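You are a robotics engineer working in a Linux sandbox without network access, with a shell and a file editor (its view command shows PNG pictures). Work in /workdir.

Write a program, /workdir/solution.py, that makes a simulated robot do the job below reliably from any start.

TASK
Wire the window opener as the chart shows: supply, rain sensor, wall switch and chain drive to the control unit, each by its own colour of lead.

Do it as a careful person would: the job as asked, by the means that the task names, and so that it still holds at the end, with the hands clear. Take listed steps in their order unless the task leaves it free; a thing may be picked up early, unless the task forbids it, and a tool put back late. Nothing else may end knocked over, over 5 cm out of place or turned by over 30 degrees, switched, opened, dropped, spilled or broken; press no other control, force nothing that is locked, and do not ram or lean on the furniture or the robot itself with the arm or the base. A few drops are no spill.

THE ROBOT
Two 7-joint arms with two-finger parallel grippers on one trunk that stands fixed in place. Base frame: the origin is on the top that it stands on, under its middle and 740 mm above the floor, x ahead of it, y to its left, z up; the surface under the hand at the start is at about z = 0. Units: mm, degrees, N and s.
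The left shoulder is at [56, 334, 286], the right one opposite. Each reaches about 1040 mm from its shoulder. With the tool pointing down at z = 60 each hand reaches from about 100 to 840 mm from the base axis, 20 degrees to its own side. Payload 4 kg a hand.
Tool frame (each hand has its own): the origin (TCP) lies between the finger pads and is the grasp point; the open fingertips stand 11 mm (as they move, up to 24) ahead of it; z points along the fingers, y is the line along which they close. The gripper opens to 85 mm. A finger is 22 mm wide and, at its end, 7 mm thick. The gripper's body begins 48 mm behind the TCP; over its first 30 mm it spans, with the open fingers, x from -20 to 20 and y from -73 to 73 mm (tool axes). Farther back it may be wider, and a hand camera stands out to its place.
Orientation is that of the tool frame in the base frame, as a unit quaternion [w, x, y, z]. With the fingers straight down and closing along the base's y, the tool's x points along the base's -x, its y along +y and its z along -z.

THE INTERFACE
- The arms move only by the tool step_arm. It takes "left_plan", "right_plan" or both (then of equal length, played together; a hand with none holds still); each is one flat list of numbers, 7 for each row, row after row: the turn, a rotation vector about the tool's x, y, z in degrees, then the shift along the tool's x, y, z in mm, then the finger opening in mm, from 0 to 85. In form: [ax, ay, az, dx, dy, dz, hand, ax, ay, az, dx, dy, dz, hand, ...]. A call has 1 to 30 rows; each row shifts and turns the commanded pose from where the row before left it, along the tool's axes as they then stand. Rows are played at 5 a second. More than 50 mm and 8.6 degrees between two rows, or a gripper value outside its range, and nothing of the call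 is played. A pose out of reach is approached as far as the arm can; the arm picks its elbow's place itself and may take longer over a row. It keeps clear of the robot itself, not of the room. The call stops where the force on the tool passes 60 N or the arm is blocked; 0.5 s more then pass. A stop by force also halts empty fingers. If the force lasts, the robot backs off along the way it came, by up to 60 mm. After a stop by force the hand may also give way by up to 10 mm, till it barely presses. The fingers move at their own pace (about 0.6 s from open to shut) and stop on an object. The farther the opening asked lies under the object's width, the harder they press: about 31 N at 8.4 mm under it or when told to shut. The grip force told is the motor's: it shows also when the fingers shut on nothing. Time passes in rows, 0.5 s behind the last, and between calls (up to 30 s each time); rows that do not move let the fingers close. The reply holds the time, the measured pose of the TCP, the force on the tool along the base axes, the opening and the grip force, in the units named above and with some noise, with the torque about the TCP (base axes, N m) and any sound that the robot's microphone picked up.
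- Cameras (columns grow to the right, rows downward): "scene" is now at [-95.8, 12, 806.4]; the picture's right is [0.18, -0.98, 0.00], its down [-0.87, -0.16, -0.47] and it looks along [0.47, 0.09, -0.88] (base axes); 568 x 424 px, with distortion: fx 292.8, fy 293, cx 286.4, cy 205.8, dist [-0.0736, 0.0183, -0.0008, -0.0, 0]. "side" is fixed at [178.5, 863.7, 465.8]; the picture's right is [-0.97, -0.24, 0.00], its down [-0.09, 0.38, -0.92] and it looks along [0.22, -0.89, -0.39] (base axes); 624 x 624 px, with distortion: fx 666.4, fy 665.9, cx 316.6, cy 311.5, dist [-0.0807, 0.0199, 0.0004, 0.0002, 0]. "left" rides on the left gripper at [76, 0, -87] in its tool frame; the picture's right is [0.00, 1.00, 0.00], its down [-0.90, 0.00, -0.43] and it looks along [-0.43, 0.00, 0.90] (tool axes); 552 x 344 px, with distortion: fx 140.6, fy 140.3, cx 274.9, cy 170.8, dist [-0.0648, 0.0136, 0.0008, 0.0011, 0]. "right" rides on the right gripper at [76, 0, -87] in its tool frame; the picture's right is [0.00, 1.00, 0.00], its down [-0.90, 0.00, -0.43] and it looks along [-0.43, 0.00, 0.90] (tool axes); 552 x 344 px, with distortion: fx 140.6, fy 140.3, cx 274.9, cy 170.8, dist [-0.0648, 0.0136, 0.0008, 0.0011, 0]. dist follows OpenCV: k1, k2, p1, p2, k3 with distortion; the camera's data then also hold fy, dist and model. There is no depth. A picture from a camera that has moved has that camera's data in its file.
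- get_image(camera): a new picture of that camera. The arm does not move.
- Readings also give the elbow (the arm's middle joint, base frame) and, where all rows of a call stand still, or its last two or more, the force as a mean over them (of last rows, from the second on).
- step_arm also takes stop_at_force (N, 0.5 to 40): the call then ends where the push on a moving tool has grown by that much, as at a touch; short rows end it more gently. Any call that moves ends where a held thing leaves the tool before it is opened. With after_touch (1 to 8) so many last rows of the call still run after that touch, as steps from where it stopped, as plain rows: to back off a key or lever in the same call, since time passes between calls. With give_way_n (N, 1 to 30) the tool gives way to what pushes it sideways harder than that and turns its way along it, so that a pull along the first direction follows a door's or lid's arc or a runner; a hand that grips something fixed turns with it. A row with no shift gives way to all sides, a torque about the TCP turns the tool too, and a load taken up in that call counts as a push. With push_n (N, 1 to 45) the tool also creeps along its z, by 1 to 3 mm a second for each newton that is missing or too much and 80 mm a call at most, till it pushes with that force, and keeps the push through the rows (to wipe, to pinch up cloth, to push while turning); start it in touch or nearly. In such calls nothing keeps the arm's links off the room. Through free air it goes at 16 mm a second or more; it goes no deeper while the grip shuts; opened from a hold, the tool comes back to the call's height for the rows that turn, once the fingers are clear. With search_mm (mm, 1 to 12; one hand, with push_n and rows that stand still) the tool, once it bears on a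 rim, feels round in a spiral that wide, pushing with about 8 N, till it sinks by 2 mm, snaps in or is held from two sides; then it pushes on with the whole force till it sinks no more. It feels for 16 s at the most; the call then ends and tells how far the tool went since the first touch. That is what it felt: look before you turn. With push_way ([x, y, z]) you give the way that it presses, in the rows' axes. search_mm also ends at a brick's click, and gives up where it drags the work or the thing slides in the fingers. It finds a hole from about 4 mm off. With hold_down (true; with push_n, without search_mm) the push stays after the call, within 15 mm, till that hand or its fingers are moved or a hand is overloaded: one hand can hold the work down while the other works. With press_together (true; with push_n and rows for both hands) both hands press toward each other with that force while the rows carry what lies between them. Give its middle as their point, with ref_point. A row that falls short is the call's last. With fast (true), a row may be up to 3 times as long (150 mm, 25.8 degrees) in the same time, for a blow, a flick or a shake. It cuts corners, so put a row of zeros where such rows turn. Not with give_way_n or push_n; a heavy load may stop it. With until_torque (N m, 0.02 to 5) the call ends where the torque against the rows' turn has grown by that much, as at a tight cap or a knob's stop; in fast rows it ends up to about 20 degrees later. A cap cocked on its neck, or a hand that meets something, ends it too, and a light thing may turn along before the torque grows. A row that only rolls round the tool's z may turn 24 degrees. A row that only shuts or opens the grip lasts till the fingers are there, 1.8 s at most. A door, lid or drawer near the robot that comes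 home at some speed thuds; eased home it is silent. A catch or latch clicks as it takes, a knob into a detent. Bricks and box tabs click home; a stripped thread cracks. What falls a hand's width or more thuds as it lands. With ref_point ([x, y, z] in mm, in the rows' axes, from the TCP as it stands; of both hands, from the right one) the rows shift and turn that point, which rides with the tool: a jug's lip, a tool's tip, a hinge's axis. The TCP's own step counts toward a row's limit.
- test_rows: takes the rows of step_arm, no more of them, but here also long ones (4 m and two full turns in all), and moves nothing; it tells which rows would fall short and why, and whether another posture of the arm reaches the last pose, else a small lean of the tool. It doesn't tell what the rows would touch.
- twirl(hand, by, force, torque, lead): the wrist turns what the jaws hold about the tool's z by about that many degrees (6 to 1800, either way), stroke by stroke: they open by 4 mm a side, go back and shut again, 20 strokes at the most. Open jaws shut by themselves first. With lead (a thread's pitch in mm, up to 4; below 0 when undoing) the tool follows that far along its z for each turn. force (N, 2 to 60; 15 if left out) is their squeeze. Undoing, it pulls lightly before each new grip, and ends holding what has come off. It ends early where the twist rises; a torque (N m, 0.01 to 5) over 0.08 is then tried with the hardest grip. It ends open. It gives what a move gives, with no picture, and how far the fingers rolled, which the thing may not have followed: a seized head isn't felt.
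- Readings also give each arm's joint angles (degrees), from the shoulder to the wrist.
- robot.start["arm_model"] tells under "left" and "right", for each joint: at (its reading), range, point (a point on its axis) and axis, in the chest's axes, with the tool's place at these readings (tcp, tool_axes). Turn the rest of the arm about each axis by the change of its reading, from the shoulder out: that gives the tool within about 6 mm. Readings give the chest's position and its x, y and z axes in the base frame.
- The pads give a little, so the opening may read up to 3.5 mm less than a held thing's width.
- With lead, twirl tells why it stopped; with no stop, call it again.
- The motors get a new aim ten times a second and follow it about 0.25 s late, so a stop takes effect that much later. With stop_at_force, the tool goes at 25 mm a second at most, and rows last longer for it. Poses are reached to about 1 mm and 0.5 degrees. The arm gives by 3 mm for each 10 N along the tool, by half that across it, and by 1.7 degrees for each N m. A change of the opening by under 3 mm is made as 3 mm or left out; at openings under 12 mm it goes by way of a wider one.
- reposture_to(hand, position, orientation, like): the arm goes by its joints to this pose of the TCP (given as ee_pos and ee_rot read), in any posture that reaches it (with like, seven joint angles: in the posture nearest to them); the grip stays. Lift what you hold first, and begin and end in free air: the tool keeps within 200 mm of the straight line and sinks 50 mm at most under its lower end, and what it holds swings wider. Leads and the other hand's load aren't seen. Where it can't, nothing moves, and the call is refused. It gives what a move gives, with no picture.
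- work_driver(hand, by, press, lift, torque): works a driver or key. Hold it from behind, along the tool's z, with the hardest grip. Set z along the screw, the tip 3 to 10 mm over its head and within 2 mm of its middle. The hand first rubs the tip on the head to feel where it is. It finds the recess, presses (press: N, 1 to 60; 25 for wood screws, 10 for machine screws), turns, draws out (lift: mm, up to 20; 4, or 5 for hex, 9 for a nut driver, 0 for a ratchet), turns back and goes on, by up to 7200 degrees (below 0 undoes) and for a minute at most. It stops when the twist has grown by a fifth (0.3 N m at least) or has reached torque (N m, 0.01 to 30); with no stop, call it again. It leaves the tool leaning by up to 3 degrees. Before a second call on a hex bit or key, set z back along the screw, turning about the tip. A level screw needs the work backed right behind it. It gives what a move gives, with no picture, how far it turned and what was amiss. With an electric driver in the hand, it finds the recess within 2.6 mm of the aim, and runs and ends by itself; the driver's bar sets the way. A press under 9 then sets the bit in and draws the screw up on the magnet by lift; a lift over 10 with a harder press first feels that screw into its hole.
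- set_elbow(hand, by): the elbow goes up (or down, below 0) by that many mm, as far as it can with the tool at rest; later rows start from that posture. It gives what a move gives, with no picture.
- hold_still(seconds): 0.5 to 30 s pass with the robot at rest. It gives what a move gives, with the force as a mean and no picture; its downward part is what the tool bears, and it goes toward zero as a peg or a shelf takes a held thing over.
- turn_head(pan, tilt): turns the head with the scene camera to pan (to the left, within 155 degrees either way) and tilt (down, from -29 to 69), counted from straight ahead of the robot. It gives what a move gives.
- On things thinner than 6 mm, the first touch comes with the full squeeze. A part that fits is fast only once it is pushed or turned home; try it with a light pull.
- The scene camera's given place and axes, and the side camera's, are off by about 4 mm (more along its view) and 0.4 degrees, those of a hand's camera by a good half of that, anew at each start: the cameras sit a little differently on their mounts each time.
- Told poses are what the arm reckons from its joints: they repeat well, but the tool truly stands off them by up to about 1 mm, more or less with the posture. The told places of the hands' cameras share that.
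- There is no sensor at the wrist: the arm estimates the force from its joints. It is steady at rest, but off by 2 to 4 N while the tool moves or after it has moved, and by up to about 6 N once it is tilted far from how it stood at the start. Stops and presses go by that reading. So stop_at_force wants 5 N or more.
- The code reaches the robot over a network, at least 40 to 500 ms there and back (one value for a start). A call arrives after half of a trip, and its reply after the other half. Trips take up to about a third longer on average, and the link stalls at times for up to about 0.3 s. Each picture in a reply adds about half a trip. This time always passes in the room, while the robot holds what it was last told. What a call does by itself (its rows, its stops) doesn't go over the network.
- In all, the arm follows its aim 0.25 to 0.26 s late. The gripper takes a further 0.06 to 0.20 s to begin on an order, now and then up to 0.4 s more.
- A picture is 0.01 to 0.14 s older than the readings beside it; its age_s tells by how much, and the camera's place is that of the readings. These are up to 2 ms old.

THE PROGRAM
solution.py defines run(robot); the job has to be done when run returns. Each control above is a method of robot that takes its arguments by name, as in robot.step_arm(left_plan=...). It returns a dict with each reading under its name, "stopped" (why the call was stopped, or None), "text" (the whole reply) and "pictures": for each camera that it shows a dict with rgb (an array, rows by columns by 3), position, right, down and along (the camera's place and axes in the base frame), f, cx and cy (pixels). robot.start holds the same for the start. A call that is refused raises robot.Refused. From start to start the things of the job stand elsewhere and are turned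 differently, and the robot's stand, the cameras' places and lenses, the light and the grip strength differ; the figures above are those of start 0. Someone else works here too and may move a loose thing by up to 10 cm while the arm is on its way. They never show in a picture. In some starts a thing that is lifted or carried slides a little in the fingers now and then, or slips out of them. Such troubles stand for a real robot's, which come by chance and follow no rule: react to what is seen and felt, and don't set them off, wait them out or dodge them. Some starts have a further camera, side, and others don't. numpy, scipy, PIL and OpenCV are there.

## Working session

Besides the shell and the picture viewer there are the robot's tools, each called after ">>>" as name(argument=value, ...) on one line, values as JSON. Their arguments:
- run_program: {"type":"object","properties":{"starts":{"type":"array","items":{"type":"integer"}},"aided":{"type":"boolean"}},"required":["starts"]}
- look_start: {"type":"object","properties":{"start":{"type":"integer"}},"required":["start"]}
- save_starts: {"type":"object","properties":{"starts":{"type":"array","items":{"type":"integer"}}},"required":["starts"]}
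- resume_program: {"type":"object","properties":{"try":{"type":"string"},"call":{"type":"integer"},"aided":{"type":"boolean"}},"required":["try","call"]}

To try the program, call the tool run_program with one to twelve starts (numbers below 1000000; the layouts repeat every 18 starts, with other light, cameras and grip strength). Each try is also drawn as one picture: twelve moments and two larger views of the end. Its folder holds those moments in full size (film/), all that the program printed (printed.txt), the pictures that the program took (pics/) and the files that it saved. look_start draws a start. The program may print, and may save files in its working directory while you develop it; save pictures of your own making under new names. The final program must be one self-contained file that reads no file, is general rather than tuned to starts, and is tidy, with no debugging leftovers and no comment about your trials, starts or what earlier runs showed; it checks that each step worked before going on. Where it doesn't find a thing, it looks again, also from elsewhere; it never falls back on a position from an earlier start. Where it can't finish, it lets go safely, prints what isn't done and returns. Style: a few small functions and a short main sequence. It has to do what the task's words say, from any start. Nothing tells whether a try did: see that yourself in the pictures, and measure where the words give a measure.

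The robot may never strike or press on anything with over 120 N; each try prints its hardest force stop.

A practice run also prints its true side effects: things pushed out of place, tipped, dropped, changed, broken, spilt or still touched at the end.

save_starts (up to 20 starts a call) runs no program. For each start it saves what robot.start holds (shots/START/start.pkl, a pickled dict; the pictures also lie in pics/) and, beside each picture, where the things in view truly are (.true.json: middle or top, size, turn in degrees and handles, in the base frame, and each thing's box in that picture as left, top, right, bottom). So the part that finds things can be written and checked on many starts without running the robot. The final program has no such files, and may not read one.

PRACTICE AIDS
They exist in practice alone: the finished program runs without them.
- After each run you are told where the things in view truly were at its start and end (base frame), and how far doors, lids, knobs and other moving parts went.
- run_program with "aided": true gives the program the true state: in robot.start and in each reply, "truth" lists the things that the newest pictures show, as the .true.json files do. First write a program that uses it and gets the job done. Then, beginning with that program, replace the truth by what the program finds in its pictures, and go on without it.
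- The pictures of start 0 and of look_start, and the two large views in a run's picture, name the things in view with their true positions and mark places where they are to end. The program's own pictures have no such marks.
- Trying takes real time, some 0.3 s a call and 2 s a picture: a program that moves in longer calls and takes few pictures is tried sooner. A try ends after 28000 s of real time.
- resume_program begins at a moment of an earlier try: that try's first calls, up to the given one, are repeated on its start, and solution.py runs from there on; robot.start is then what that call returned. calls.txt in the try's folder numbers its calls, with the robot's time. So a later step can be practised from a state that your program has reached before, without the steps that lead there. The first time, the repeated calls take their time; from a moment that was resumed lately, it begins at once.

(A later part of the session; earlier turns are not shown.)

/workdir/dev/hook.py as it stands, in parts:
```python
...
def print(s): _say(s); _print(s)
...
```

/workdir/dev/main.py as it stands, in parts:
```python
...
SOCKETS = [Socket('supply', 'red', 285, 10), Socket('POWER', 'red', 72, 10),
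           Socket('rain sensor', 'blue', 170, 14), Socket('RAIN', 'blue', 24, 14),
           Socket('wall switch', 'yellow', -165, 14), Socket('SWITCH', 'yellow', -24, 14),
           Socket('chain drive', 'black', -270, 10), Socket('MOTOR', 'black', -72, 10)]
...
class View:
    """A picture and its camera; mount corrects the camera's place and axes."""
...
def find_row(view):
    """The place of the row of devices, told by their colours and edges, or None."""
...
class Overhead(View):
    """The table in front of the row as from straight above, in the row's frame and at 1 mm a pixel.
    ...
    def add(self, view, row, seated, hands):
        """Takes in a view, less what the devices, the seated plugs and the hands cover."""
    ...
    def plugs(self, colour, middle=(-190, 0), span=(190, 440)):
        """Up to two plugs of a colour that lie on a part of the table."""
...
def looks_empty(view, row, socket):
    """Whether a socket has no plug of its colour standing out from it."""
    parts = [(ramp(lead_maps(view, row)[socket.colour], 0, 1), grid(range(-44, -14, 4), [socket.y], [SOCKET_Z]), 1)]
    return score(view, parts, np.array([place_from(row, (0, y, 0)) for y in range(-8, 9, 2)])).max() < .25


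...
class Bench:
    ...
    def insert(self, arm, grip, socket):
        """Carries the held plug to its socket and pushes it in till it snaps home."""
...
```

View /workdir/runs/038_start302/film.png

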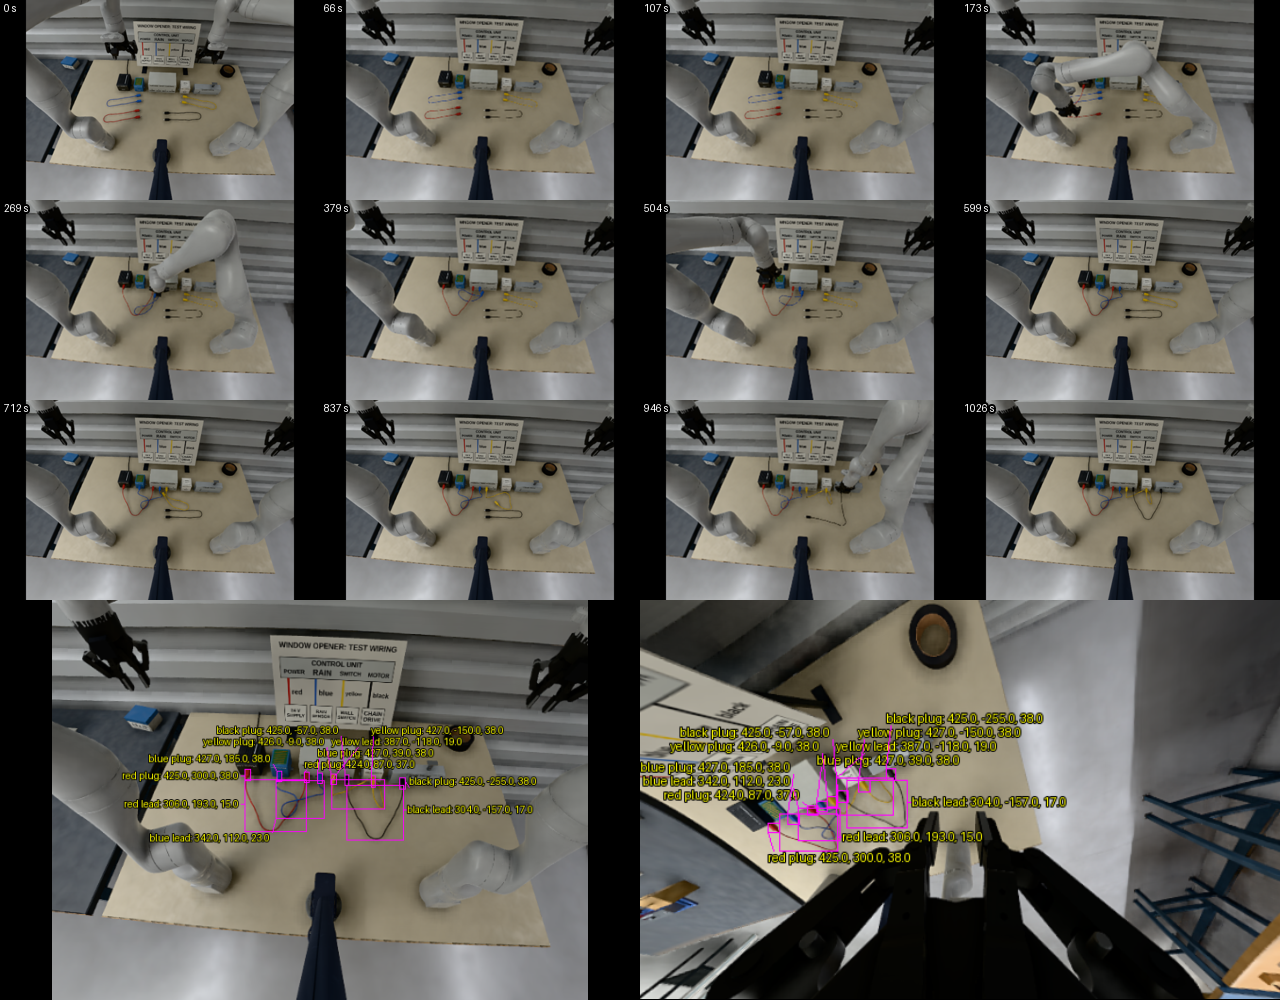

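```bash
cd /workdir && awk 'length>120{print FILENAME": "FNR}' dev/main.py; python3 -m py_compile dev/main.py && cp dev/main.py dev/main_v13.py && cp dev/main.py solution.py && md5sum solution.py dev/main_v13.py && diff dev/main_v12.py solution.py; python3 -m pyflakes solution.py 2>&1 | head
```

```text
62b36e478a3b3e4599318997a00ae204  solution.py
62b36e478a3b3e4599318997a00ae204  dev/main_v13.py
318a319
>     BESIDE_CABLE = grid(range(-12, 13, 4), [-24, -18, -12, -8, 8, 12, 18, 24], [0])
389a391,395
>     def ridges(self, colour):
>         """An image of a lead's thin parts."""
>         disc = cv2.getStructuringElement(cv2.MORPH_ELLIPSE, (19, 19))
>         return ramp(cv2.morphologyEx(self.tints[colour], cv2.MORPH_TOPHAT, disc), .05, .35)
> 
392,394c398
<         disc = cv2.getStructuringElement(cv2.MORPH_ELLIPSE, (19, 19))
<         ridges = cv2.morphologyEx(self.tints[colour], cv2.MORPH_TOPHAT, disc)
<         line = [(ramp(ridges, .05, .35), grid(range(0, 10, 2), [-1, 0, 1], [0]), 1)]
---
>         line = [(self.ridges(colour), grid(range(0, 10, 2), [-1, 0, 1], [0]), 1)]
405c409
<         beside = [(self.things(), grid(range(-12, 13, 4), [-24, -18, -12, -8, 8, 12, 18, 24], [0]), 1)]
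---
>         beside = [(self.things(), self.BESIDE_CABLE, 1)]
408a413,423
>     def slack(self, colour):
>         """Places anywhere on a lead's cable, those that are clear and far from the row first."""
>         ridges = {other: self.ridges(other) for other in self.tints}
>         spots = grid(range(-270, -75, 3), range(-440, 440, 3), [0])
>         spots = spots[np.argsort(-self.sample(ridges[colour], spots[:, None])[:, 0])[:1000]]
>         spots = (spots[:, None] + grid([0], [0], range(-90, 90, 15))).reshape(-1, 3)
>         match = score(self, [(ridges[colour], grid(range(-14, 15, 4), [0], [0]), 1)], spots)
>         crowding = score(self, [(sum(ridges.values()), self.BESIDE_CABLE, 1)], spots)
>         order = np.argsort(.002 * spots[:, 0] + 4 * crowding - .5 * match)
>         return spots[order[match[order] > .5]]
> 
731,734c746,748
<     def tug(self, arm, place, colour):
<         """Draws a plug that the fingers can't get at into the open by its cable."""
<         self.snags = [snag for snag in self.snags if apart(place, snag) > 45]
<         for spot, flip in product(self.sight.cable(colour, place), (0, 180)):
---
>     def haul(self, arms, pulls):
>         """Grips a cable and draws it along, by the first of these (place, goal) pairs that a hand can get at."""
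>         for (spot, goal), arm, flip in product(pulls, arms, (0, 180)):
736c750
<             start, end = (self.on_table(arm, grip._replace(along=along), spot) for along in (0, -70))
---
>             start, end = (self.on_table(arm, grip, place) for place in (spot, goal))
739,741c753,758
<                 self.straddle(arm, grip, spot, 0)
<                 arm.fingers(0)
<                 return arm.move(at_height(end, end[2] + 8), 5, stop_at_force=7)
---
>                 try:
>                     self.straddle(arm, grip, spot, 0)
>                     arm.fingers(0)
>                     return arm.move(at_height(end, end[2] + 8), 5, stop_at_force=7)
>                 finally:
>                     arm.park()
743a761,772
>     def tug(self, arm, place, colour):
>         """Draws a plug that the fingers can't get at into the open by its cable."""
>         self.snags = [snag for snag in self.snags if apart(place, snag) > 45]
>         self.haul([arm], [(spot, place_from(spot, (-70, 0, 0))) for spot in self.sight.cable(colour, place)])
> 
>     def search(self, sockets):
>         """Deals with a plug that doesn't show: it may stand in a socket, or hang on the cables before the row."""
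>         self.doubted.update(sockets)
>         if set(sockets) <= set(self.open_sockets()):
>             with suppress(Setback):
>                 self.haul(self.arms, [(spot, spot - (90, 0, 0)) for spot in self.sight.slack(sockets[0].colour)])
> 
910,911c939,940
<             tries[colour] += 5
<             bench.doubted.update(sockets)
---
>             tries[colour] += 3
>             bench.search(sockets)
python3.13: No module named pyflakes
```

>>> run_program(starts=[312,313,314,315,316,317,318,319,320,321,322,323])

```text
start 312: the program ran to its end; ended at 679 s after 261 calls; force stops 0; side effects: none; picture: runs/039_start312/film.png
truly, at the start (base frame, mm): red lead middle [142.0, 84.0, 3.0]; red plug middle [169.0, -46.0, 8.0], turned -71.0 degrees; red plug middle [213.0, -28.0, 8.0], turned -66.0 degrees; blue lead middle [305.0, 96.0, 3.0]; blue plug middle [293.0, -39.0, 8.0], turned -67.0 degrees; blue plug middle [341.0, -35.0, 8.0], turned -94.0 degrees; yellow lead middle [314.0, -333.0, 5.0]; yellow plug middle [318.0, -196.0, 8.0], turned -99.0 degrees; yellow plug middle [367.0, -209.0, 8.0], turned 33.0 degrees; black lead middle [301.0, -269.0, 4.0]; black plug middle [225.0, -161.0, 8.0], turned 17.0 degrees; black plug middle [268.0, -140.0, 8.0], turned 52.0 degrees; tape roll middle [670.0, -620.0, 20.0], turned -90.0 degrees
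truly, at the end (base frame, mm): red lead middle [306.0, 97.0, 18.0]; red plug middle [425.0, -13.0, 38.0], turned 121.0 degrees; red plug middle [425.0, 200.0, 38.0], turned 158.0 degrees; blue lead middle [299.0, 13.0, 18.0]; blue plug middle [427.0, -61.0, 38.0], turned 176.0 degrees; blue plug middle [427.0, 85.0, 38.0], turned 163.0 degrees; yellow lead middle [352.0, -245.0, 29.0]; yellow plug middle [427.0, -250.0, 38.0], turned 86.0 degrees; yellow plug middle [427.0, -109.0, 38.0], turned 79.0 degrees; black lead middle [323.0, -269.0, 25.0]; black plug middle [425.0, -157.0, 38.0], turned 113.0 degrees; black plug middle [425.0, -355.0, 38.0], turned -91.0 degrees

start 313: the program ran to its end; ended at 710 s after 282 calls; force stops 0; side effects: none; picture: runs/039_start313/film.png
truly, at the start (base frame, mm): red lead middle [172.0, 239.0, 3.0]; red plug middle [173.0, 107.0, 8.0], turned -82.0 degrees; red plug middle [220.0, 116.0, 8.0], turned -78.0 degrees; blue lead middle [376.0, 256.0, 3.0]; blue plug middle [311.0, 140.0, 8.0], turned -105.0 degrees; blue plug middle [355.0, 120.0, 8.0], turned -129.0 degrees; yellow lead middle [400.0, -223.0, 3.0]; yellow plug middle [342.0, -106.0, 8.0], turned -69.0 degrees; yellow plug middle [386.0, -86.0, 8.0], turned 5.0 degrees; black lead middle [279.0, -82.0, 3.0]; black plug middle [310.0, 47.0, 8.0], turned -134.0 degrees; black plug middle [354.0, 28.0, 8.0], turned -111.0 degrees
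truly, at the end (base frame, mm): red lead middle [307.0, 199.0, 17.0]; red plug middle [425.0, 87.0, 38.0], turned -134.0 degrees; red plug middle [425.0, 300.0, 38.0], turned 127.0 degrees; blue lead middle [328.0, 142.0, 20.0]; blue plug middle [427.0, 185.0, 38.0], turned 155.0 degrees; blue plug middle [427.0, 39.0, 38.0], turned 92.0 degrees; yellow lead middle [314.0, -89.0, 17.0]; yellow plug middle [427.0, -150.0, 38.0], turned 18.0 degrees; yellow plug middle [427.0, -9.0, 38.0], turned 49.0 degrees; black lead middle [304.0, -156.0, 17.0]; black plug middle [425.0, -57.0, 38.0], turned 80.0 degrees; black plug middle [425.0, -255.0, 38.0], turned 33.0 degrees

start 314: the program ran to its end; ended at 598 s after 274 calls; force stops 0; side effects: none; picture: runs/039_start314/film.png
truly, at the start (base frame, mm): red lead middle [238.0, 297.0, 3.0]; red plug middle [211.0, 167.0, 8.0], turned -95.0 degrees; red plug middle [259.0, 166.0, 8.0], turned -90.0 degrees; blue lead middle [321.0, 145.0, 3.0]; blue plug middle [283.0, 16.0, 8.0], turned -78.0 degrees; blue plug middle [331.0, 10.0, 8.0], turned 88.0 degrees; yellow lead middle [398.0, -298.0, 3.0]; yellow plug middle [363.0, -170.0, 8.0], turned -79.0 degrees; yellow plug middle [411.0, -162.0, 8.0], turned -42.0 degrees; black lead middle [232.0, -183.0, 3.0]; black plug middle [199.0, -55.0, 8.0], turned -106.0 degrees; black plug middle [247.0, -51.0, 8.0], turned -83.0 degrees; tape roll middle [670.0, -520.0, 20.0], turned -90.0 degrees
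truly, at the end (base frame, mm): red lead middle [306.0, 196.0, 17.0]; red plug middle [425.0, 87.0, 38.0], turned -110.0 degrees; red plug middle [425.0, 300.0, 38.0], turned 175.0 degrees; blue lead middle [299.0, 115.0, 17.0]; blue plug middle [427.0, 39.0, 38.0], turned 153.0 degrees; blue plug middle [427.0, 185.0, 38.0], turned -156.0 degrees; yellow lead middle [326.0, -135.0, 19.0]; yellow plug middle [427.0, -9.0, 38.0], turned 70.0 degrees; yellow plug middle [427.0, -150.0, 38.0], turned 50.0 degrees; black lead middle [304.0, -154.0, 17.0]; black plug middle [425.0, -57.0, 38.0], turned 25.0 degrees; black plug middle [425.0, -255.0, 38.0], turned -16.0 degrees

start 315: the program ran to its end; ended at 739 s after 286 calls; force stops 0; side effects: none; picture: runs/039_start315/film.png
truly, at the start (base frame, mm): red lead middle [284.0, 124.0, 4.0]; red plug middle [207.0, 13.0, 8.0], turned 123.0 degrees; red plug middle [253.0, -3.0, 8.0], turned -130.0 degrees; blue lead middle [343.0, 191.0, 4.0]; blue plug middle [354.0, 52.0, 8.0], turned 42.0 degrees; blue plug middle [398.0, 74.0, 8.0], turned -29.0 degrees; yellow lead middle [324.0, -218.0, 3.0]; yellow plug middle [336.0, -83.0, 8.0], turned -106.0 degrees; yellow plug middle [383.0, -96.0, 8.0], turned -101.0 degrees; black lead middle [200.0, -258.0, 3.0]; black plug middle [238.0, -131.0, 8.0], turned -137.0 degrees; black plug middle [281.0, -153.0, 8.0], turned -114.0 degrees
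truly, at the end (base frame, mm): red lead middle [359.0, 215.0, 27.0]; red plug middle [424.0, 88.0, 38.0], turned -155.0 degrees; red plug middle [425.0, 300.0, 38.0], turned -91.0 degrees; blue lead middle [351.0, 163.0, 24.0]; blue plug middle [427.0, 185.0, 38.0], turned 55.0 degrees; blue plug middle [427.0, 39.0, 38.0], turned -82.0 degrees; yellow lead middle [388.0, -158.0, 36.0]; yellow plug middle [427.0, -150.0, 38.0], turned 84.0 degrees; yellow plug middle [427.0, -9.0, 38.0], turned -88.0 degrees; black lead middle [304.0, -156.0, 18.0]; black plug middle [425.0, -57.0, 38.0], turned -7.0 degrees; black plug middle [425.0, -255.0, 38.0], turned 89.0 degrees
blue lead: the plug did not come up with the hand

start 316: the program ran to its end; ended at 773 s after 338 calls; force stops 0; side effects: none; picture: runs/039_start316/film.png
truly, at the start (base frame, mm): red lead middle [139.0, 119.0, 3.0]; red plug middle [166.0, -11.0, 8.0], turned -60.0 degrees; red plug middle [210.0, 7.0, 8.0], turned 100.0 degrees; blue lead middle [384.0, 229.0, 3.0]; blue plug middle [341.0, 101.0, 8.0], turned -81.0 degrees; blue plug middle [388.0, 94.0, 8.0], turned -108.0 degrees; yellow lead middle [324.0, -133.0, 3.0]; yellow plug middle [320.0, 4.0, 8.0], turned -98.0 degrees; yellow plug middle [366.0, -8.0, 8.0], turned 82.0 degrees; black lead middle [274.0, -275.0, 3.0]; black plug middle [229.0, -150.0, 8.0], turned -101.0 degrees; black plug middle [277.0, -142.0, 8.0], turned -77.0 degrees
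truly, at the end (base frame, mm): red lead middle [336.0, 160.0, 34.0]; red plug middle [424.0, 86.0, 39.0], turned 9.0 degrees; red plug middle [425.0, 300.0, 38.0], turned -90.0 degrees; blue lead middle [309.0, 113.0, 19.0]; blue plug middle [427.0, 185.0, 38.0], turned 170.0 degrees; blue plug middle [427.0, 39.0, 38.0], turned 154.0 degrees; yellow lead middle [320.0, -128.0, 19.0]; yellow plug middle [427.0, -9.0, 38.0], turned 73.0 degrees; yellow plug middle [427.0, -150.0, 38.0], turned 12.0 degrees; black lead middle [304.0, -155.0, 17.0]; black plug middle [425.0, -57.0, 38.0], turned -2.0 degrees; black plug middle [425.0, -255.0, 38.0], turned 6.0 degrees

start 317: the program ran to its end; ended at 585 s after 267 calls; force stops 0; side effects: none; picture: runs/039_start317/film.png
truly, at the start (base frame, mm): red lead middle [232.0, 215.0, 4.0]; red plug middle [172.0, 95.0, 8.0], turned -32.0 degrees; red plug middle [218.0, 84.0, 8.0], turned -83.0 degrees; blue lead middle [277.0, 216.0, 4.0]; blue plug middle [333.0, 90.0, 8.0], turned -138.0 degrees; blue plug middle [372.0, 124.0, 8.0], turned -154.0 degrees; yellow lead middle [380.0, -176.0, 3.0]; yellow plug middle [310.0, -63.0, 8.0], turned -62.0 degrees; yellow plug middle [353.0, -42.0, 8.0], turned -22.0 degrees; black lead middle [242.0, -120.0, 3.0]; black plug middle [161.0, -14.0, 8.0], turned 55.0 degrees; black plug middle [204.0, 7.0, 8.0], turned -77.0 degrees
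truly, at the end (base frame, mm): red lead middle [306.0, 193.0, 18.0]; red plug middle [425.0, 87.0, 38.0], turned 104.0 degrees; red plug middle [425.0, 300.0, 38.0], turned -91.0 degrees; blue lead middle [299.0, 117.0, 16.0]; blue plug middle [427.0, 39.0, 38.0], turned 138.0 degrees; blue plug middle [427.0, 185.0, 38.0], turned -134.0 degrees; yellow lead middle [299.0, -87.0, 18.0]; yellow plug middle [427.0, -9.0, 38.0], turned 74.0 degrees; yellow plug middle [427.0, -150.0, 38.0], turned 46.0 degrees; black lead middle [304.0, -157.0, 18.0]; black plug middle [425.0, -57.0, 38.0], turned 40.0 degrees; black plug middle [425.0, -255.0, 38.0], turned -9.0 degrees

start 318: the program ran to its end; ended at 627 s after 288 calls; force stops 0; side effects: none; picture: runs/039_start318/film.png
truly, at the start (base frame, mm): red lead middle [240.0, 154.0, 3.0]; red plug middle [196.0, 29.0, 8.0], turned -102.0 degrees; red plug middle [243.0, 21.0, 8.0], turned -97.0 degrees; blue lead middle [363.0, 180.0, 3.0]; blue plug middle [319.0, 52.0, 8.0], turned -81.0 degrees; blue plug middle [366.0, 44.0, 8.0], turned -108.0 degrees; yellow lead middle [359.0, -211.0, 3.0]; yellow plug middle [305.0, -87.0, 8.0], turned -77.0 degrees; yellow plug middle [352.0, -76.0, 8.0], turned -72.0 degrees; black lead middle [239.0, -201.0, 3.0]; black plug middle [196.0, -76.0, 8.0], turned -102.0 degrees; black plug middle [243.0, -68.0, 8.0], turned -78.0 degrees
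truly, at the end (base frame, mm): red lead middle [307.0, 201.0, 18.0]; red plug middle [424.0, 87.0, 38.0], turned 11.0 degrees; red plug middle [425.0, 300.0, 38.0], turned -94.0 degrees; blue lead middle [299.0, 115.0, 17.0]; blue plug middle [427.0, 39.0, 38.0], turned 112.0 degrees; blue plug middle [427.0, 185.0, 38.0], turned 102.0 degrees; yellow lead middle [317.0, -92.0, 18.0]; yellow plug middle [427.0, -150.0, 38.0], turned -91.0 degrees; yellow plug middle [427.0, -9.0, 38.0], turned 53.0 degrees; black lead middle [304.0, -157.0, 18.0]; black plug middle [425.0, -57.0, 38.0], turned -86.0 degrees; black plug middle [425.0, -255.0, 38.0], turned 37.0 degrees

start 319: the program ran to its end; ended at 801 s after 342 calls; force stops 0; side effects: none; picture: runs/039_start319/film.png
truly, at the start (base frame, mm): red lead middle [254.0, 167.0, 3.0]; red plug middle [196.0, 47.0, 8.0], turned 154.0 degrees; red plug middle [242.0, 36.0, 8.0], turned -166.0 degrees; blue lead middle [265.0, 253.0, 4.0]; blue plug middle [291.0, 121.0, 8.0], turned -62.0 degrees; blue plug middle [337.0, 138.0, 8.0], turned 58.0 degrees; yellow lead middle [400.0, -269.0, 3.0]; yellow plug middle [337.0, -157.0, 8.0], turned -67.0 degrees; yellow plug middle [378.0, -132.0, 8.0], turned 28.0 degrees; black lead middle [258.0, -277.0, 3.0]; black plug middle [231.0, -147.0, 8.0], turned -109.0 degrees; black plug middle [279.0, -146.0, 8.0], turned -86.0 degrees
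truly, at the end (base frame, mm): red lead middle [309.0, 204.0, 17.0]; red plug middle [425.0, 87.0, 38.0], turned -93.0 degrees; red plug middle [425.0, 300.0, 38.0], turned -91.0 degrees; blue lead middle [334.0, 151.0, 20.0]; blue plug middle [427.0, 185.0, 38.0], turned 156.0 degrees; blue plug middle [427.0, 39.0, 38.0], turned 91.0 degrees; yellow lead middle [360.0, -67.0, 27.0]; yellow plug middle [427.0, -150.0, 38.0], turned -70.0 degrees; yellow plug middle [427.0, -9.0, 38.0], turned 71.0 degrees; black lead middle [320.0, -156.0, 19.0]; black plug middle [425.0, -255.0, 38.0], turned -66.0 degrees; black plug middle [425.0, -57.0, 38.0], turned 128.0 degrees
black lead: the plug did not snap in

start 320: the program ran to its end; ended at 1415 s after 679 calls; force stops 0; side effects: none; picture: runs/039_start320/film.png
truly, at the start (base frame, mm): red lead middle [229.0, 299.0, 3.0]; red plug middle [233.0, 166.0, 8.0], turned -81.0 degrees; red plug middle [280.0, 177.0, 8.0], turned -76.0 degrees; blue lead middle [349.0, 306.0, 3.0]; blue plug middle [356.0, 171.0, 8.0], turned -59.0 degrees; blue plug middle [402.0, 182.0, 8.0], turned -86.0 degrees; yellow lead middle [359.0, -277.0, 3.0]; yellow plug middle [361.0, -142.0, 8.0], turned -101.0 degrees; yellow plug middle [408.0, -151.0, 8.0], turned -96.0 degrees; black lead middle [258.0, -156.0, 3.0]; black plug middle [225.0, -27.0, 8.0], turned -107.0 degrees; black plug middle [273.0, -24.0, 8.0], turned -83.0 degrees
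truly, at the end (base frame, mm): red lead middle [306.0, 192.0, 16.0]; red plug middle [425.0, 87.0, 38.0], turned -162.0 degrees; red plug middle [425.0, 300.0, 38.0], turned 158.0 degrees; blue lead middle [315.0, 128.0, 19.0]; blue plug middle [427.0, 185.0, 38.0], turned 171.0 degrees; blue plug middle [427.0, 39.0, 38.0], turned 119.0 degrees; yellow lead middle [345.0, -128.0, 18.0]; yellow plug middle [427.0, -150.0, 38.0], turned -88.0 degrees; yellow plug middle [424.0, -9.0, 38.0], turned 89.0 degrees; black lead middle [309.0, -170.0, 18.0]; black plug middle [425.0, -57.0, 38.0], turned 16.0 degrees; black plug middle [425.0, -255.0, 38.0], turned 15.0 degrees
yellow lead: the fingers came down on something
yellow lead: the plug did not come up with the hand
yellow lead: the plug did not come up with the hand
yellow lead: the plug did not come up with the hand
yellow lead: the plug did not come up with the hand
yellow lead: the plug did not come up with the hand

start 321: the program ran to its end; ended at 874 s after 364 calls; force stops 1, the hardest at 60 N; side effects: none; picture: runs/039_start321/film.png
truly, at the start (base frame, mm): red lead middle [188.0, 260.0, 3.0]; red plug middle [167.0, 129.0, 8.0], turned -92.0 degrees; red plug middle [215.0, 130.0, 8.0], turned -87.0 degrees; blue lead middle [321.0, 279.0, 3.0]; blue plug middle [346.0, 146.0, 8.0], turned -52.0 degrees; blue plug middle [391.0, 163.0, 8.0], turned -79.0 degrees; yellow lead middle [364.0, -263.0, 3.0]; yellow plug middle [355.0, -128.0, 8.0], turned -100.0 degrees; yellow plug middle [403.0, -133.0, 8.0], turned -92.0 degrees; black lead middle [304.0, -56.0, 3.0]; black plug middle [242.0, 56.0, 8.0], turned -79.0 degrees; black plug middle [284.0, 79.0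, 8.0], turned 104.0 degrees
truly, at the end (base frame, mm): red lead middle [340.0, 202.0, 34.0]; red plug middle [424.0, 137.0, 39.0], turned -32.0 degrees; red plug middle [425.0, 350.0, 38.0], turned -90.0 degrees; blue lead middle [299.0, 164.0, 17.0]; blue plug middle [427.0, 89.0, 38.0], turned 174.0 degrees; blue plug middle [427.0, 235.0, 38.0], turned -175.0 degrees; yellow lead middle [371.0, -86.0, 17.0]; yellow plug middle [427.0, -100.0, 38.0], turned 84.0 degrees; yellow plug middle [427.0, 41.0, 38.0], turned 87.0 degrees; black lead middle [355.0, -121.0, 19.0]; black plug middle [425.0, -205.0, 38.0], turned 38.0 degrees; black plug middle [424.0, -7.0, 37.0], turned -176.0 degrees
yellow lead: the plug did not snap in

start 322: the program ran to its end; ended at 604 s after 266 calls; force stops 0; side effects: none; picture: runs/039_start322/film.png
truly, at the start (base frame, mm): red lead middle [276.0, 210.0, 3.0]; red plug middle [229.0, 86.0, 8.0], turned -103.0 degrees; red plug middle [276.0, 77.0, 8.0], turned -98.0 degrees; blue lead middle [397.0, 254.0, 3.0]; blue plug middle [334.0, 141.0, 8.0], turned -106.0 degrees; blue plug middle [376.0, 118.0, 8.0], turned 178.0 degrees; yellow lead middle [313.0, -194.0, 3.0]; yellow plug middle [347.0, -61.0, 8.0], turned -64.0 degrees; yellow plug middle [389.0, -84.0, 8.0], turned -157.0 degrees; black lead middle [284.0, -279.0, 4.0]; black plug middle [202.0, -166.0, 8.0], turned 129.0 degrees; black plug middle [256.0, -155.0, 8.0], turned -59.0 degrees
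truly, at the end (base frame, mm): red lead middle [306.0, 192.0, 17.0]; red plug middle [425.0, 87.0, 38.0], turned 162.0 degrees; red plug middle [425.0, 300.0, 38.0], turned -90.0 degrees; blue lead middle [316.0, 131.0, 20.0]; blue plug middle [427.0, 185.0, 38.0], turned 153.0 degrees; blue plug middle [427.0, 39.0, 38.0], turned 92.0 degrees; yellow lead middle [299.0, -77.0, 16.0]; yellow plug middle [427.0, -9.0, 38.0], turned 49.0 degrees; yellow plug middle [427.0, -150.0, 38.0], turned -53.0 degrees; black lead middle [374.0, -173.0, 22.0]; black plug middle [424.0, -255.0, 37.0], turned 0.0 degrees; black plug middle [424.0, -57.0, 38.0], turned -158.0 degrees

start 323: the program ran to its end; ended at 654 s after 280 calls; force stops 0; side effects: none; picture: runs/039_start323/film.png
truly, at the start (base frame, mm): red lead middle [239.0, 297.0, 3.0]; red plug middle [200.0, 170.0, 8.0], turned -99.0 degrees; red plug middle [248.0, 165.0, 8.0], turned -95.0 degrees; blue lead middle [310.0, 250.0, 3.0]; blue plug middle [302.0, 115.0, 8.0], turned -66.0 degrees; blue plug middle [349.0, 120.0, 8.0], turned -93.0 degrees; yellow lead middle [282.0, -147.0, 3.0]; yellow plug middle [300.0, -13.0, 8.0], turned -108.0 degrees; yellow plug middle [346.0, -28.0, 8.0], turned -103.0 degrees; black lead middle [216.0, -40.0, 3.0]; black plug middle [189.0, 90.0, 8.0], turned 93.0 degrees; black plug middle [237.0, 91.0, 8.0], turned 90.0 degrees
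truly, at the end (base frame, mm): red lead middle [306.0, 294.0, 17.0]; red plug middle [425.0, 187.0, 38.0], turned -111.0 degrees; red plug middle [425.0, 400.0, 38.0], turned -90.0 degrees; blue lead middle [299.0, 215.0, 17.0]; blue plug middle [427.0, 139.0, 38.0], turned -144.0 degrees; blue plug middle [427.0, 285.0, 38.0], turned -92.0 degrees; yellow lead middle [317.0, 7.0, 18.0]; yellow plug middle [427.0, -50.0, 38.0], turned 18.0 degrees; yellow plug middle [427.0, 91.0, 38.0], turned -32.0 degrees; black lead middle [304.0, -57.0, 18.0]; black plug middle [425.0, 43.0, 38.0], turned 40.0 degrees; black plug middle [425.0, -155.0, 38.0], turned -21.0 degrees
```

```bash
cd /workdir && md5sum solution.py dev/main_v13.py && ls runs/039_start320/pics/*.png | xargs -n1 basename | tr '\n' ' ' && cat > tmp/z320.py <<'E'
import cv2, numpy as np, glob, sys
d='runs/%s/pics/'%sys.argv[1]
fs=sorted(glob.glob(d+'*_scene.png'))[int(sys.argv[2]):][:24]
x0,y0=map(int,sys.argv[3:5])
ims=[]
for f in fs:
    im=cv2.imread(f)[y0:y0+85,x0:x0+120]
    im=cv2.resize(im,None,fx=3,fy=3,interpolation=cv2.INTER_CUBIC)
    cv2.putText(im,f[-13:-10],(5,20),0,.7,(0,0,255),2)
    ims.append(im)
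while len(ims)%4: ims.append(0*ims[0])
cv2.imwrite('tmp/z320.png',np.vstack([np.hstack(ims[i:i+4]) for i in range(0,len(ims),4)]))
E
python3 tmp/z320.py 039_start320 6 255 160
```

```text
62b36e478a3b3e4599318997a00ae204  solution.py
62b36e478a3b3e4599318997a00ae204  dev/main_v13.py
000_left.png 000_right.png 000_scene.png 000_side.png 011_scene.png 016_left.png 019_left.png 023_left.png 027_left.png 030_left.png 034_left.png 044_right.png 047_right.png 051_right.png 055_right.png 058_right.png 062_right.png 068_scene.png 072_right.png 102_scene.png 105_right.png 134_scene.png 137_right.png 160_scene.png 163_left.png 188_scene.png 191_left.png 213_scene.png 216_right.png 219_right.png 222_right.png 232_scene.png 235_right.png 238_right.png 241_right.png 259_scene.png 262_right.png 265_right.png 268_right.png 282_scene.png 285_right.png 288_right.png 291_right.png 305_scene.png 308_right.png 311_right.png 314_right.png 327_scene.png 330_right.png 333_right.png 336_right.png 349_scene.png 352_left.png 355_left.png 358_left.png 361_left.png 364_left.png 367_left.png 370_left.png 373_left.png 376_left.png 382_right.png 385_right.png 388_right.png 391_right.png 394_right.png 397_right.png 400_right.png 403_right.png 409_left.png 412_left.png 415_left.png 428_scene.png 431_left.png 434_left.png 437_left.png 440_left.png 443_left.png 446_left.png 449_left.png 452_left.png 455_left.png 462_right.png 465_right.png 468_right.png 471_right.png 474_right.png 477_right.png 480_right.png 483_right.png 488_left.png 492_left.png 495_left.png 507_scene.png 510_left.png 513_left.png 516_left.png 519_left.png 522_left.png 525_left.png 528_left.png 531_left.png 534_left.png 539_right.png 543_right.png 546_right.png 549_right.png 552_right.png 555_right.png 558_right.png 561_right.png 566_left.png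 569_left.png 572_left.png 587_scene.png 590_right.png 593_right.png 596_right.png 609_scene.png 612_right.png 615_right.png 618_right.png 636_scene.png 639_right.png 664_scene.png 667_right.png 691_scene.png 694_right.png 697_right.png 700_right.png 729_scene.png 
```

View /workdir/tmp/z320.png

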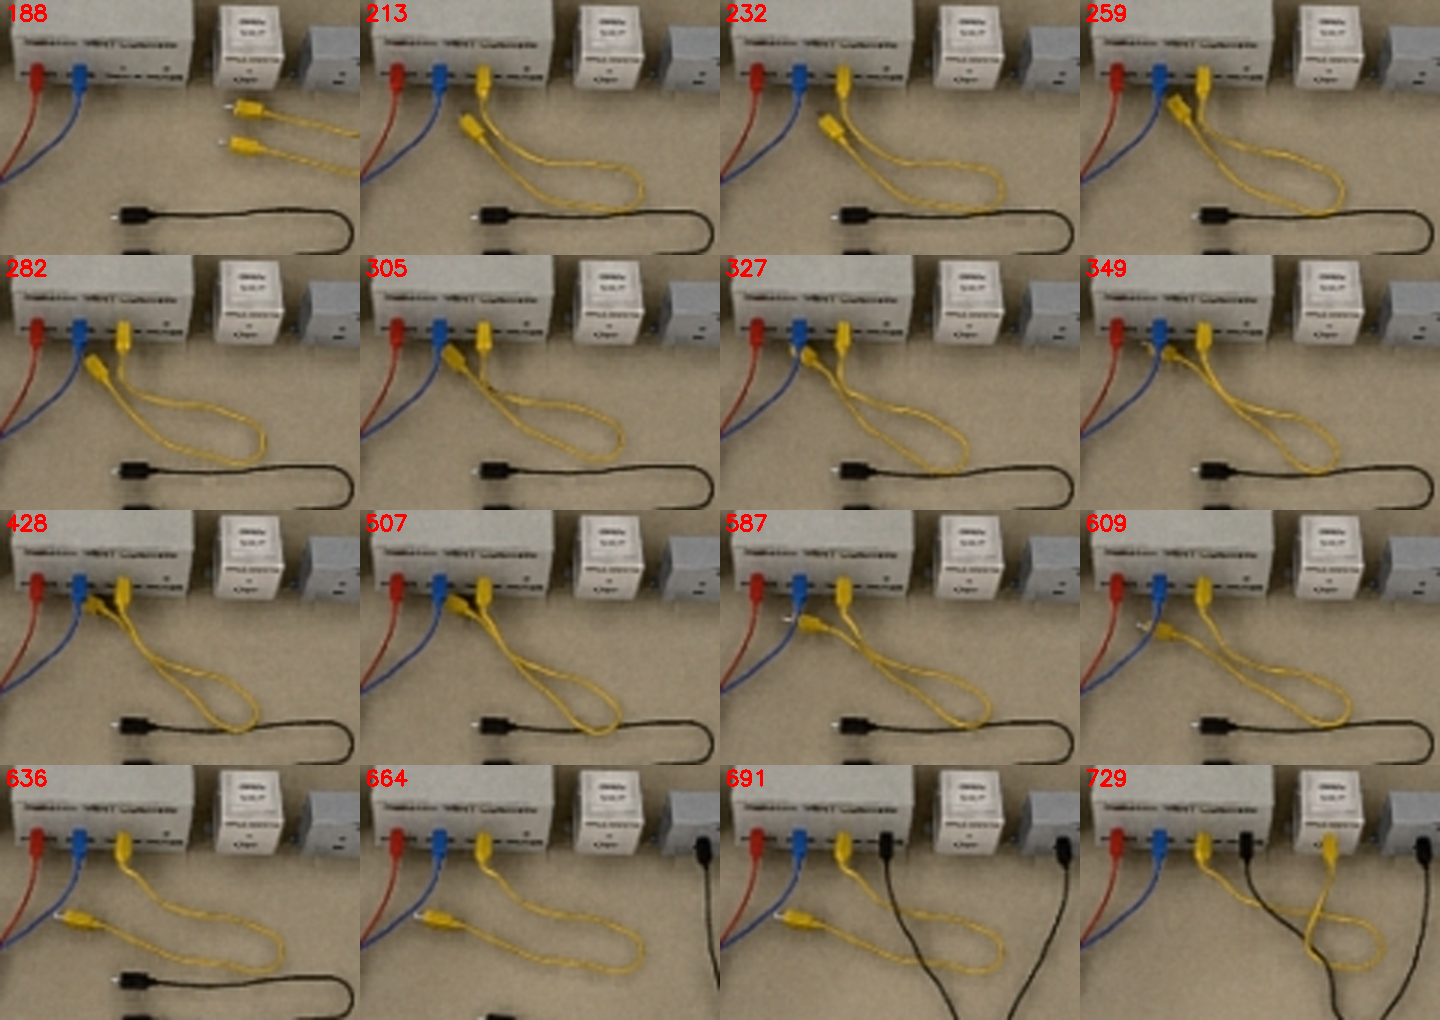

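View /workdir/runs/039_start320/film.png

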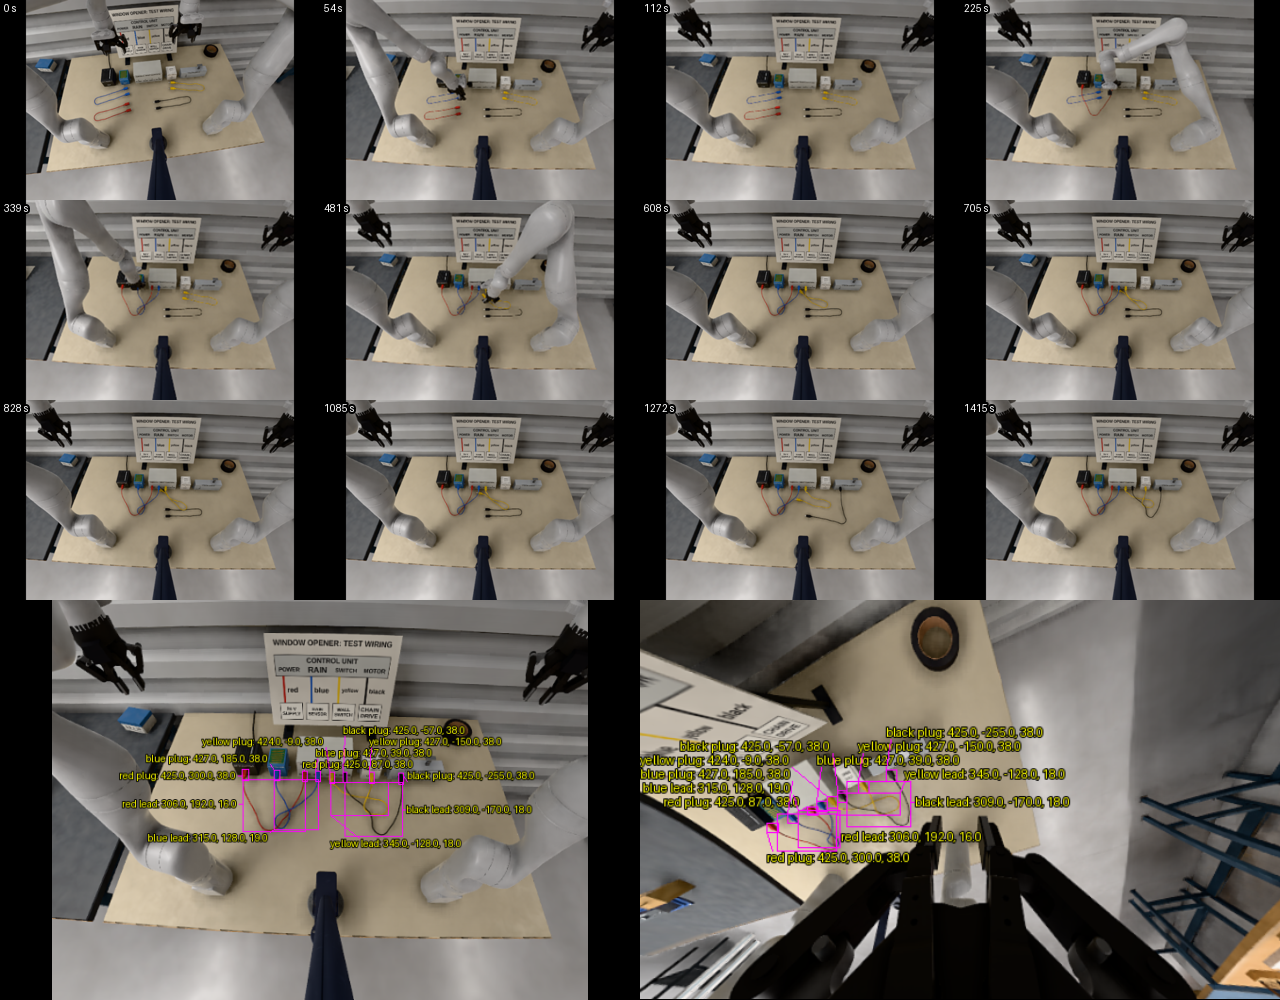

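```bash
cd /workdir/dev && cat > t23.py <<'E'
import sys, json, glob, numpy as np, pickle
sys.path.insert(0,'/workdir/dev')
from main import *
from PIL import Image
from multiprocessing import Pool
def load(f):
    j=json.load(open(f[:-4]+'.json')); j['rgb']=np.array(Image.open(f).convert('RGB')); return j
def one(run):
    fs=sorted(glob.glob(f'{run}/pics/*_scene.png'))
    row=find_row(View(load(fs[1]))); seq=[]
    for f in fs[2:]:
        v=View(load(f)); seated={s for s in SOCKETS if not looks_empty(v,row,s)}
        o=Overhead(); o.add(v,row,seated,[])
        seq.append(([s.name for s in seated],{c:[(p.place,p.match) for p in o.plugs(c)] for c in o.seen}))
    return run,seq
if __name__=='__main__':
    runs=sorted(sum([glob.glob(f'/workdir/runs/{b}_*') for b in sys.argv[1:]],[]))
    pickle.dump(Pool(4).map(one,runs),open('/workdir/tmp/seq.pkl','wb'))
E
nproc; time python3 t23.py 027 028 037 039
cat > t24.py <<'E'
import pickle, numpy as np
from main import *
np.set_printoptions(precision=0,suppress=True)
out=[]
for run,seq in pickle.load(open('/workdir/tmp/seq.pkl','rb')):
    st=int(run.split('start')[1])
    for c in ('red','blue','yellow','black'):
        S={s.name:s for s in SOCKETS if s.colour==c}
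        n=[sum(k in S for k in seated) for seated,_ in seq]
        if 1 not in n: continue
        i=max(k for k in range(len(n)) if n[k]==0)+1 if 0 in n else 0
        j=next((k for k in range(i,len(n)) if n[k]==2),len(n))
        if i>=len(n) or n[i]!=1: continue
        before=[p for p,m in seq[i-1][1][c]]; after=[p for p,m in seq[i][1][c] if p[0]<-15]
        s=next(S[k] for k in seq[i][0] if k in S)
        if len(before)<2 or not after: out.append((0,f'{st} L{st%18} {c} ? {before} {after} steps {j-i}')); continue
        a,b=sorted(before,key=lambda p:-p[0])
        d=np.array([-14,s.y])-a[:2]; u=np.array([np.cos(np.radians(a[2])),np.sin(np.radians(a[2]))])
        out.append((after[0][0],f'{st:6} L{st%18:2} {c:6} first {a} mate {b} -> {s.name:11} fwd {d@u:4.0f} | after {after[0]} dy {after[0][1]-s.y:4.0f} steps {j-i}'))
out.sort(key=lambda o:-o[0])
for o in out:
    if o[0]>-125 or not o[1].endswith('steps 1'): print(o[1])
print(len(out))
E
python3 t24.py
```

```text
2
202 L4 black ? [array([-255.,  -21.,  138.])] [array([-223., -101.,  124.])] steps 1
206 L8 yellow ? [] [array([ -74., -187.,   98.]), array([ -24., -198.,  -54.])] steps 5
212 L14 yellow ? [] [array([ -77., -162.,   77.]), array([ -34., -196.,  -76.])] steps 9
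90014 L14 yellow ? [] [array([ -76., -158.,   78.])] steps 9
302 L14 yellow ? [] [array([ -76., -159.,   78.])] steps 11
306 L0 blue ? [] [array([-80., 166., -89.]), array([-36., 159., -84.])] steps 7
314 L8 yellow ? [] [array([ -73., -184.,  100.])] steps 5
316 L10 blue ? [array([ -97.,   87., -101.]), array([-49.,  81., -96.])] [] steps 1
320 L14 yellow ? [] [array([ -76., -159.,   78.])] steps 19
321 L15 blue ? [array([-47.,  98., -68.]), array([-92.,  81., -69.])] [] steps 1
   315 L 9 blue   first [-40.  58. -77.] mate [-88.  46. -79.] -> rain sensor fwd -103 | after [-41.  63. -77.] dy -107 steps 2
 54009 L 9 blue   first [-41.  59. -81.] mate [-88.  46. -80.] -> rain sensor fwd -105 | after [-41.  63. -78.] dy -107 steps 3
   207 L 9 blue   first [-41.  59. -79.] mate [-87.  45. -75.] -> rain sensor fwd -104 | after [-42.  62. -80.] dy -108 steps 3
   212 L14 blue   first [-37. 167. -75.] mate [-86. 156. -74.] -> RAIN        fwd  145 | after [-47.  60.   4.] dy   36 steps 4
   302 L14 blue   first [-37. 168. -74.] mate [-82. 157. -74.] -> RAIN        fwd  144 | after [-51.  49.   0.] dy   25 steps 13
   320 L14 blue   first [-36. 167. -73.] mate [-83. 156. -74.] -> RAIN        fwd  143 | after [-54.  47.  -4.] dy   23 steps 1
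   306 L 0 yellow first [-37.  12. 112.] mate [-111.  -10.  134.] -> wall switch fwd -173 | after [-56. -52.  88.] dy  113 steps 1
   208 L10 blue   first [-54.  76. -97.] mate [-104.   83.  -99.] -> rain sensor fwd  -98 | after [-56.  75. -62.] dy  -95 steps 1
 90014 L14 blue   first [-35. 168. -72.] mate [-82. 157. -76.] -> RAIN        fwd  144 | after [-56.  26. -13.] dy    2 steps 4
   216 L 0 blue   first [-32. 165. -88.] mate [-80. 164. -88.] -> RAIN        fwd  141 | after [-67.  47. -16.] dy   23 steps 3
   216 L 0 yellow first [-58.  17. 121.] mate [-103.   -7.  120.] -> wall switch fwd -178 | after [-74. -55.  81.] dy  110 steps 1
   321 L15 yellow first [ -32. -198.   81.] mate [ -80. -193.   83.] -> SWITCH      fwd  174 | after [ -80. -193.   83.] dy -169 steps 2
   213 L15 yellow first [ -33. -200.   82.] mate [ -81. -196.   85.] -> SWITCH      fwd  177 | after [ -82. -196.   83.] dy -172 steps 1
   303 L15 yellow first [ -34. -201.   82.] mate [ -83. -196.   84.] -> SWITCH      fwd  178 | after [ -82. -196.   83.] dy -172 steps 1
   217 L 1 blue   first [-40.   1. -83.] mate [-88.  -3. -83.] -> rain sensor fwd -165 | after [-88.  -2. -88.] dy -172 steps 1
   307 L 1 blue   first [-40.   1. -81.] mate [-88.  -3. -83.] -> rain sensor fwd -163 | after [-88.  -3. -85.] dy -173 steps 1
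   202 L 4 yellow first [ -45. -108.   66.] mate [-88. -90.  71.] -> wall switch fwd  -39 | after [-89. -90.  69.] dy   75 steps 1
   214 L16 yellow first [ -50. -103.   64.] mate [-91. -79.  67.] -> wall switch fwd  -40 | after [-91. -79.  66.] dy   86 steps 1
   310 L 4 yellow first [ -47. -110.   64.] mate [-91. -91.  69.] -> wall switch fwd  -35 | after [-92. -92.  70.] dy   73 steps 1
   304 L16 yellow first [ -50. -101.   62.] mate [-92. -77.  66.] -> wall switch fwd  -40 | after [-93. -78.  64.] dy   87 steps 1
   322 L16 yellow first [ -51. -103.   63.] mate [-94. -80.  66.] -> wall switch fwd  -39 | after [-94. -80.  64.] dy   85 steps 1
   213 L15 blue   first [-47.  99. -65.] mate [-92.  79. -66.] -> rain sensor fwd  -51 | after [-98.  92. -48.] dy  -78 steps 1
   303 L15 blue   first [-48.  98. -65.] mate [-93.  80. -68.] -> rain sensor fwd  -51 | after [-98.  90. -50.] dy  -80 steps 1
 36007 L 7 yellow first [ -50. -102.  116.] mate [ -94. -122.  116.] -> SWITCH      fwd   54 | after [-105.  -56.   60.] dy  -32 steps 1
   313 L 7 yellow first [ -51. -102.  120.] mate [ -94. -121.  116.] -> SWITCH      fwd   49 | after [-108.  -61.   60.] dy  -37 steps 1
   209 L11 blue   first [-67. 113. -50.] mate [-109.   77.  -39.] -> rain sensor fwd  -10 | after [-109.   77.  -39.] dy  -93 steps 1
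   317 L11 blue   first [-65. 111. -47.] mate [-110.   76.  -41.] -> rain sensor fwd   -8 | after [-109.   75.  -41.] dy  -95 steps 1
   205 L 7 yellow first [ -52. -102.  116.] mate [ -96. -122.  116.] -> SWITCH      fwd   54 | after [-111.  -61.   60.] dy  -37 steps 1
   318 L12 blue   first [-71.  29. -97.] mate [-118.   38.  -97.] -> rain sensor fwd -147 | after [-115.   57.  -46.] dy -113 steps 1
   200 L 2 blue   first [-54.  98. -97.] mate [-101.  106.  -95.] -> RAIN        fwd   69 | after [-116.   24.  -36.] dy    0 steps 1
   200 L 2 yellow first [-67. -66.  90.] mate [-115.  -69.   90.] -> wall switch fwd  -99 | after [-116.  -92.   69.] dy   73 steps 1
   316 L10 yellow first [-71. -23.  73.] mate [-117.  -12.   71.] -> wall switch fwd -120 | after [-117.  -15.   83.] dy  150 steps 1
   207 L 9 yellow first [ -56. -114.   75.] mate [-102. -102.   72.] -> SWITCH      fwd   98 | after [-117.   -5.   67.] dy   19 steps 1
 54009 L 9 yellow first [ -56. -113.   71.] mate [-103. -101.   74.] -> SWITCH      fwd   98 | after [-117.   -3.   68.] dy   21 steps 1
   210 L12 blue   first [-72.  29. -97.] mate [-119.   37.  -98.] -> rain sensor fwd -147 | after [-118.   57.  -52.] dy -113 steps 1
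   315 L 9 yellow first [ -56. -113.   72.] mate [-102. -101.   73.] -> SWITCH      fwd   98 | after [-118.   -3.   67.] dy   21 steps 1
   300 L12 blue   first [-73.  28. -98.] mate [-120.   34.  -96.] -> rain sensor fwd -149 | after [-118.   65.  -82.] dy -105 steps 1
 18005 L 5 blue   first [-71.  -5. -90.] mate [-119.   -4.  -90.] -> rain sensor fwd -175 | after [-119.   31.  -52.] dy -139 steps 1
   209 L11 yellow first [-85. -59. 116.] mate [-128.  -82.  116.] -> wall switch fwd -126 | after [-120. -110.   88.] dy   55 steps 1
   203 L 5 blue   first [-71.  -7. -87.] mate [-119.   -8.  -88.] -> rain sensor fwd -173 | after [-120.   32.  -54.] dy -138 steps 1
   311 L 5 blue   first [-72.  -5. -89.] mate [-121.   -7.  -90.] -> rain sensor fwd -174 | after [-120.   31.  -54.] dy -139 steps 1
   308 L 2 yellow first [-71. -70.  93.] mate [-119.  -74.   90.] -> wall switch fwd  -98 | after [-120.  -98.   69.] dy   67 steps 1
   308 L 2 blue   first [-58.  99. -94.] mate [-105.  106.  -93.] -> RAIN        fwd   72 | after [-121.   22.  -38.] dy   -2 steps 1
   208 L10 yellow first [-76. -30.  71.] mate [-125.  -19.   74.] -> wall switch fwd -108 | after [-123.  -33.   84.] dy  132 steps 1
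   317 L11 yellow first [-86. -59. 116.] mate [-129.  -81.  116.] -> wall switch fwd -126 | after [-125. -103.   94.] dy   62 steps 1
   301 L13 black  first [-154. -156.   90.] mate [-202. -161.   92.] -> chain drive fwd -114 | after [-154. -156.   91.] dy  114 steps 2
   319 L13 black  first [-160. -158.   88.] mate [-207. -164.   92.] -> chain drive fwd -105 | after [-160. -159.   84.] dy  111 steps 2
   200 L 2 black  first [-177. -159.   88.] mate [-241. -165.   88.] -> chain drive fwd -103 | after [-175. -153.   88.] dy  117 steps 2
   311 L 5 yellow first [-97. -65. 105.] mate [-143. -120.   99.] -> SWITCH      fwd   18 | after [-203.  -71.  107.] dy  -47 steps 3
191
real	3m16.081s
user	5m39.168s
sys	0m35.062s
```

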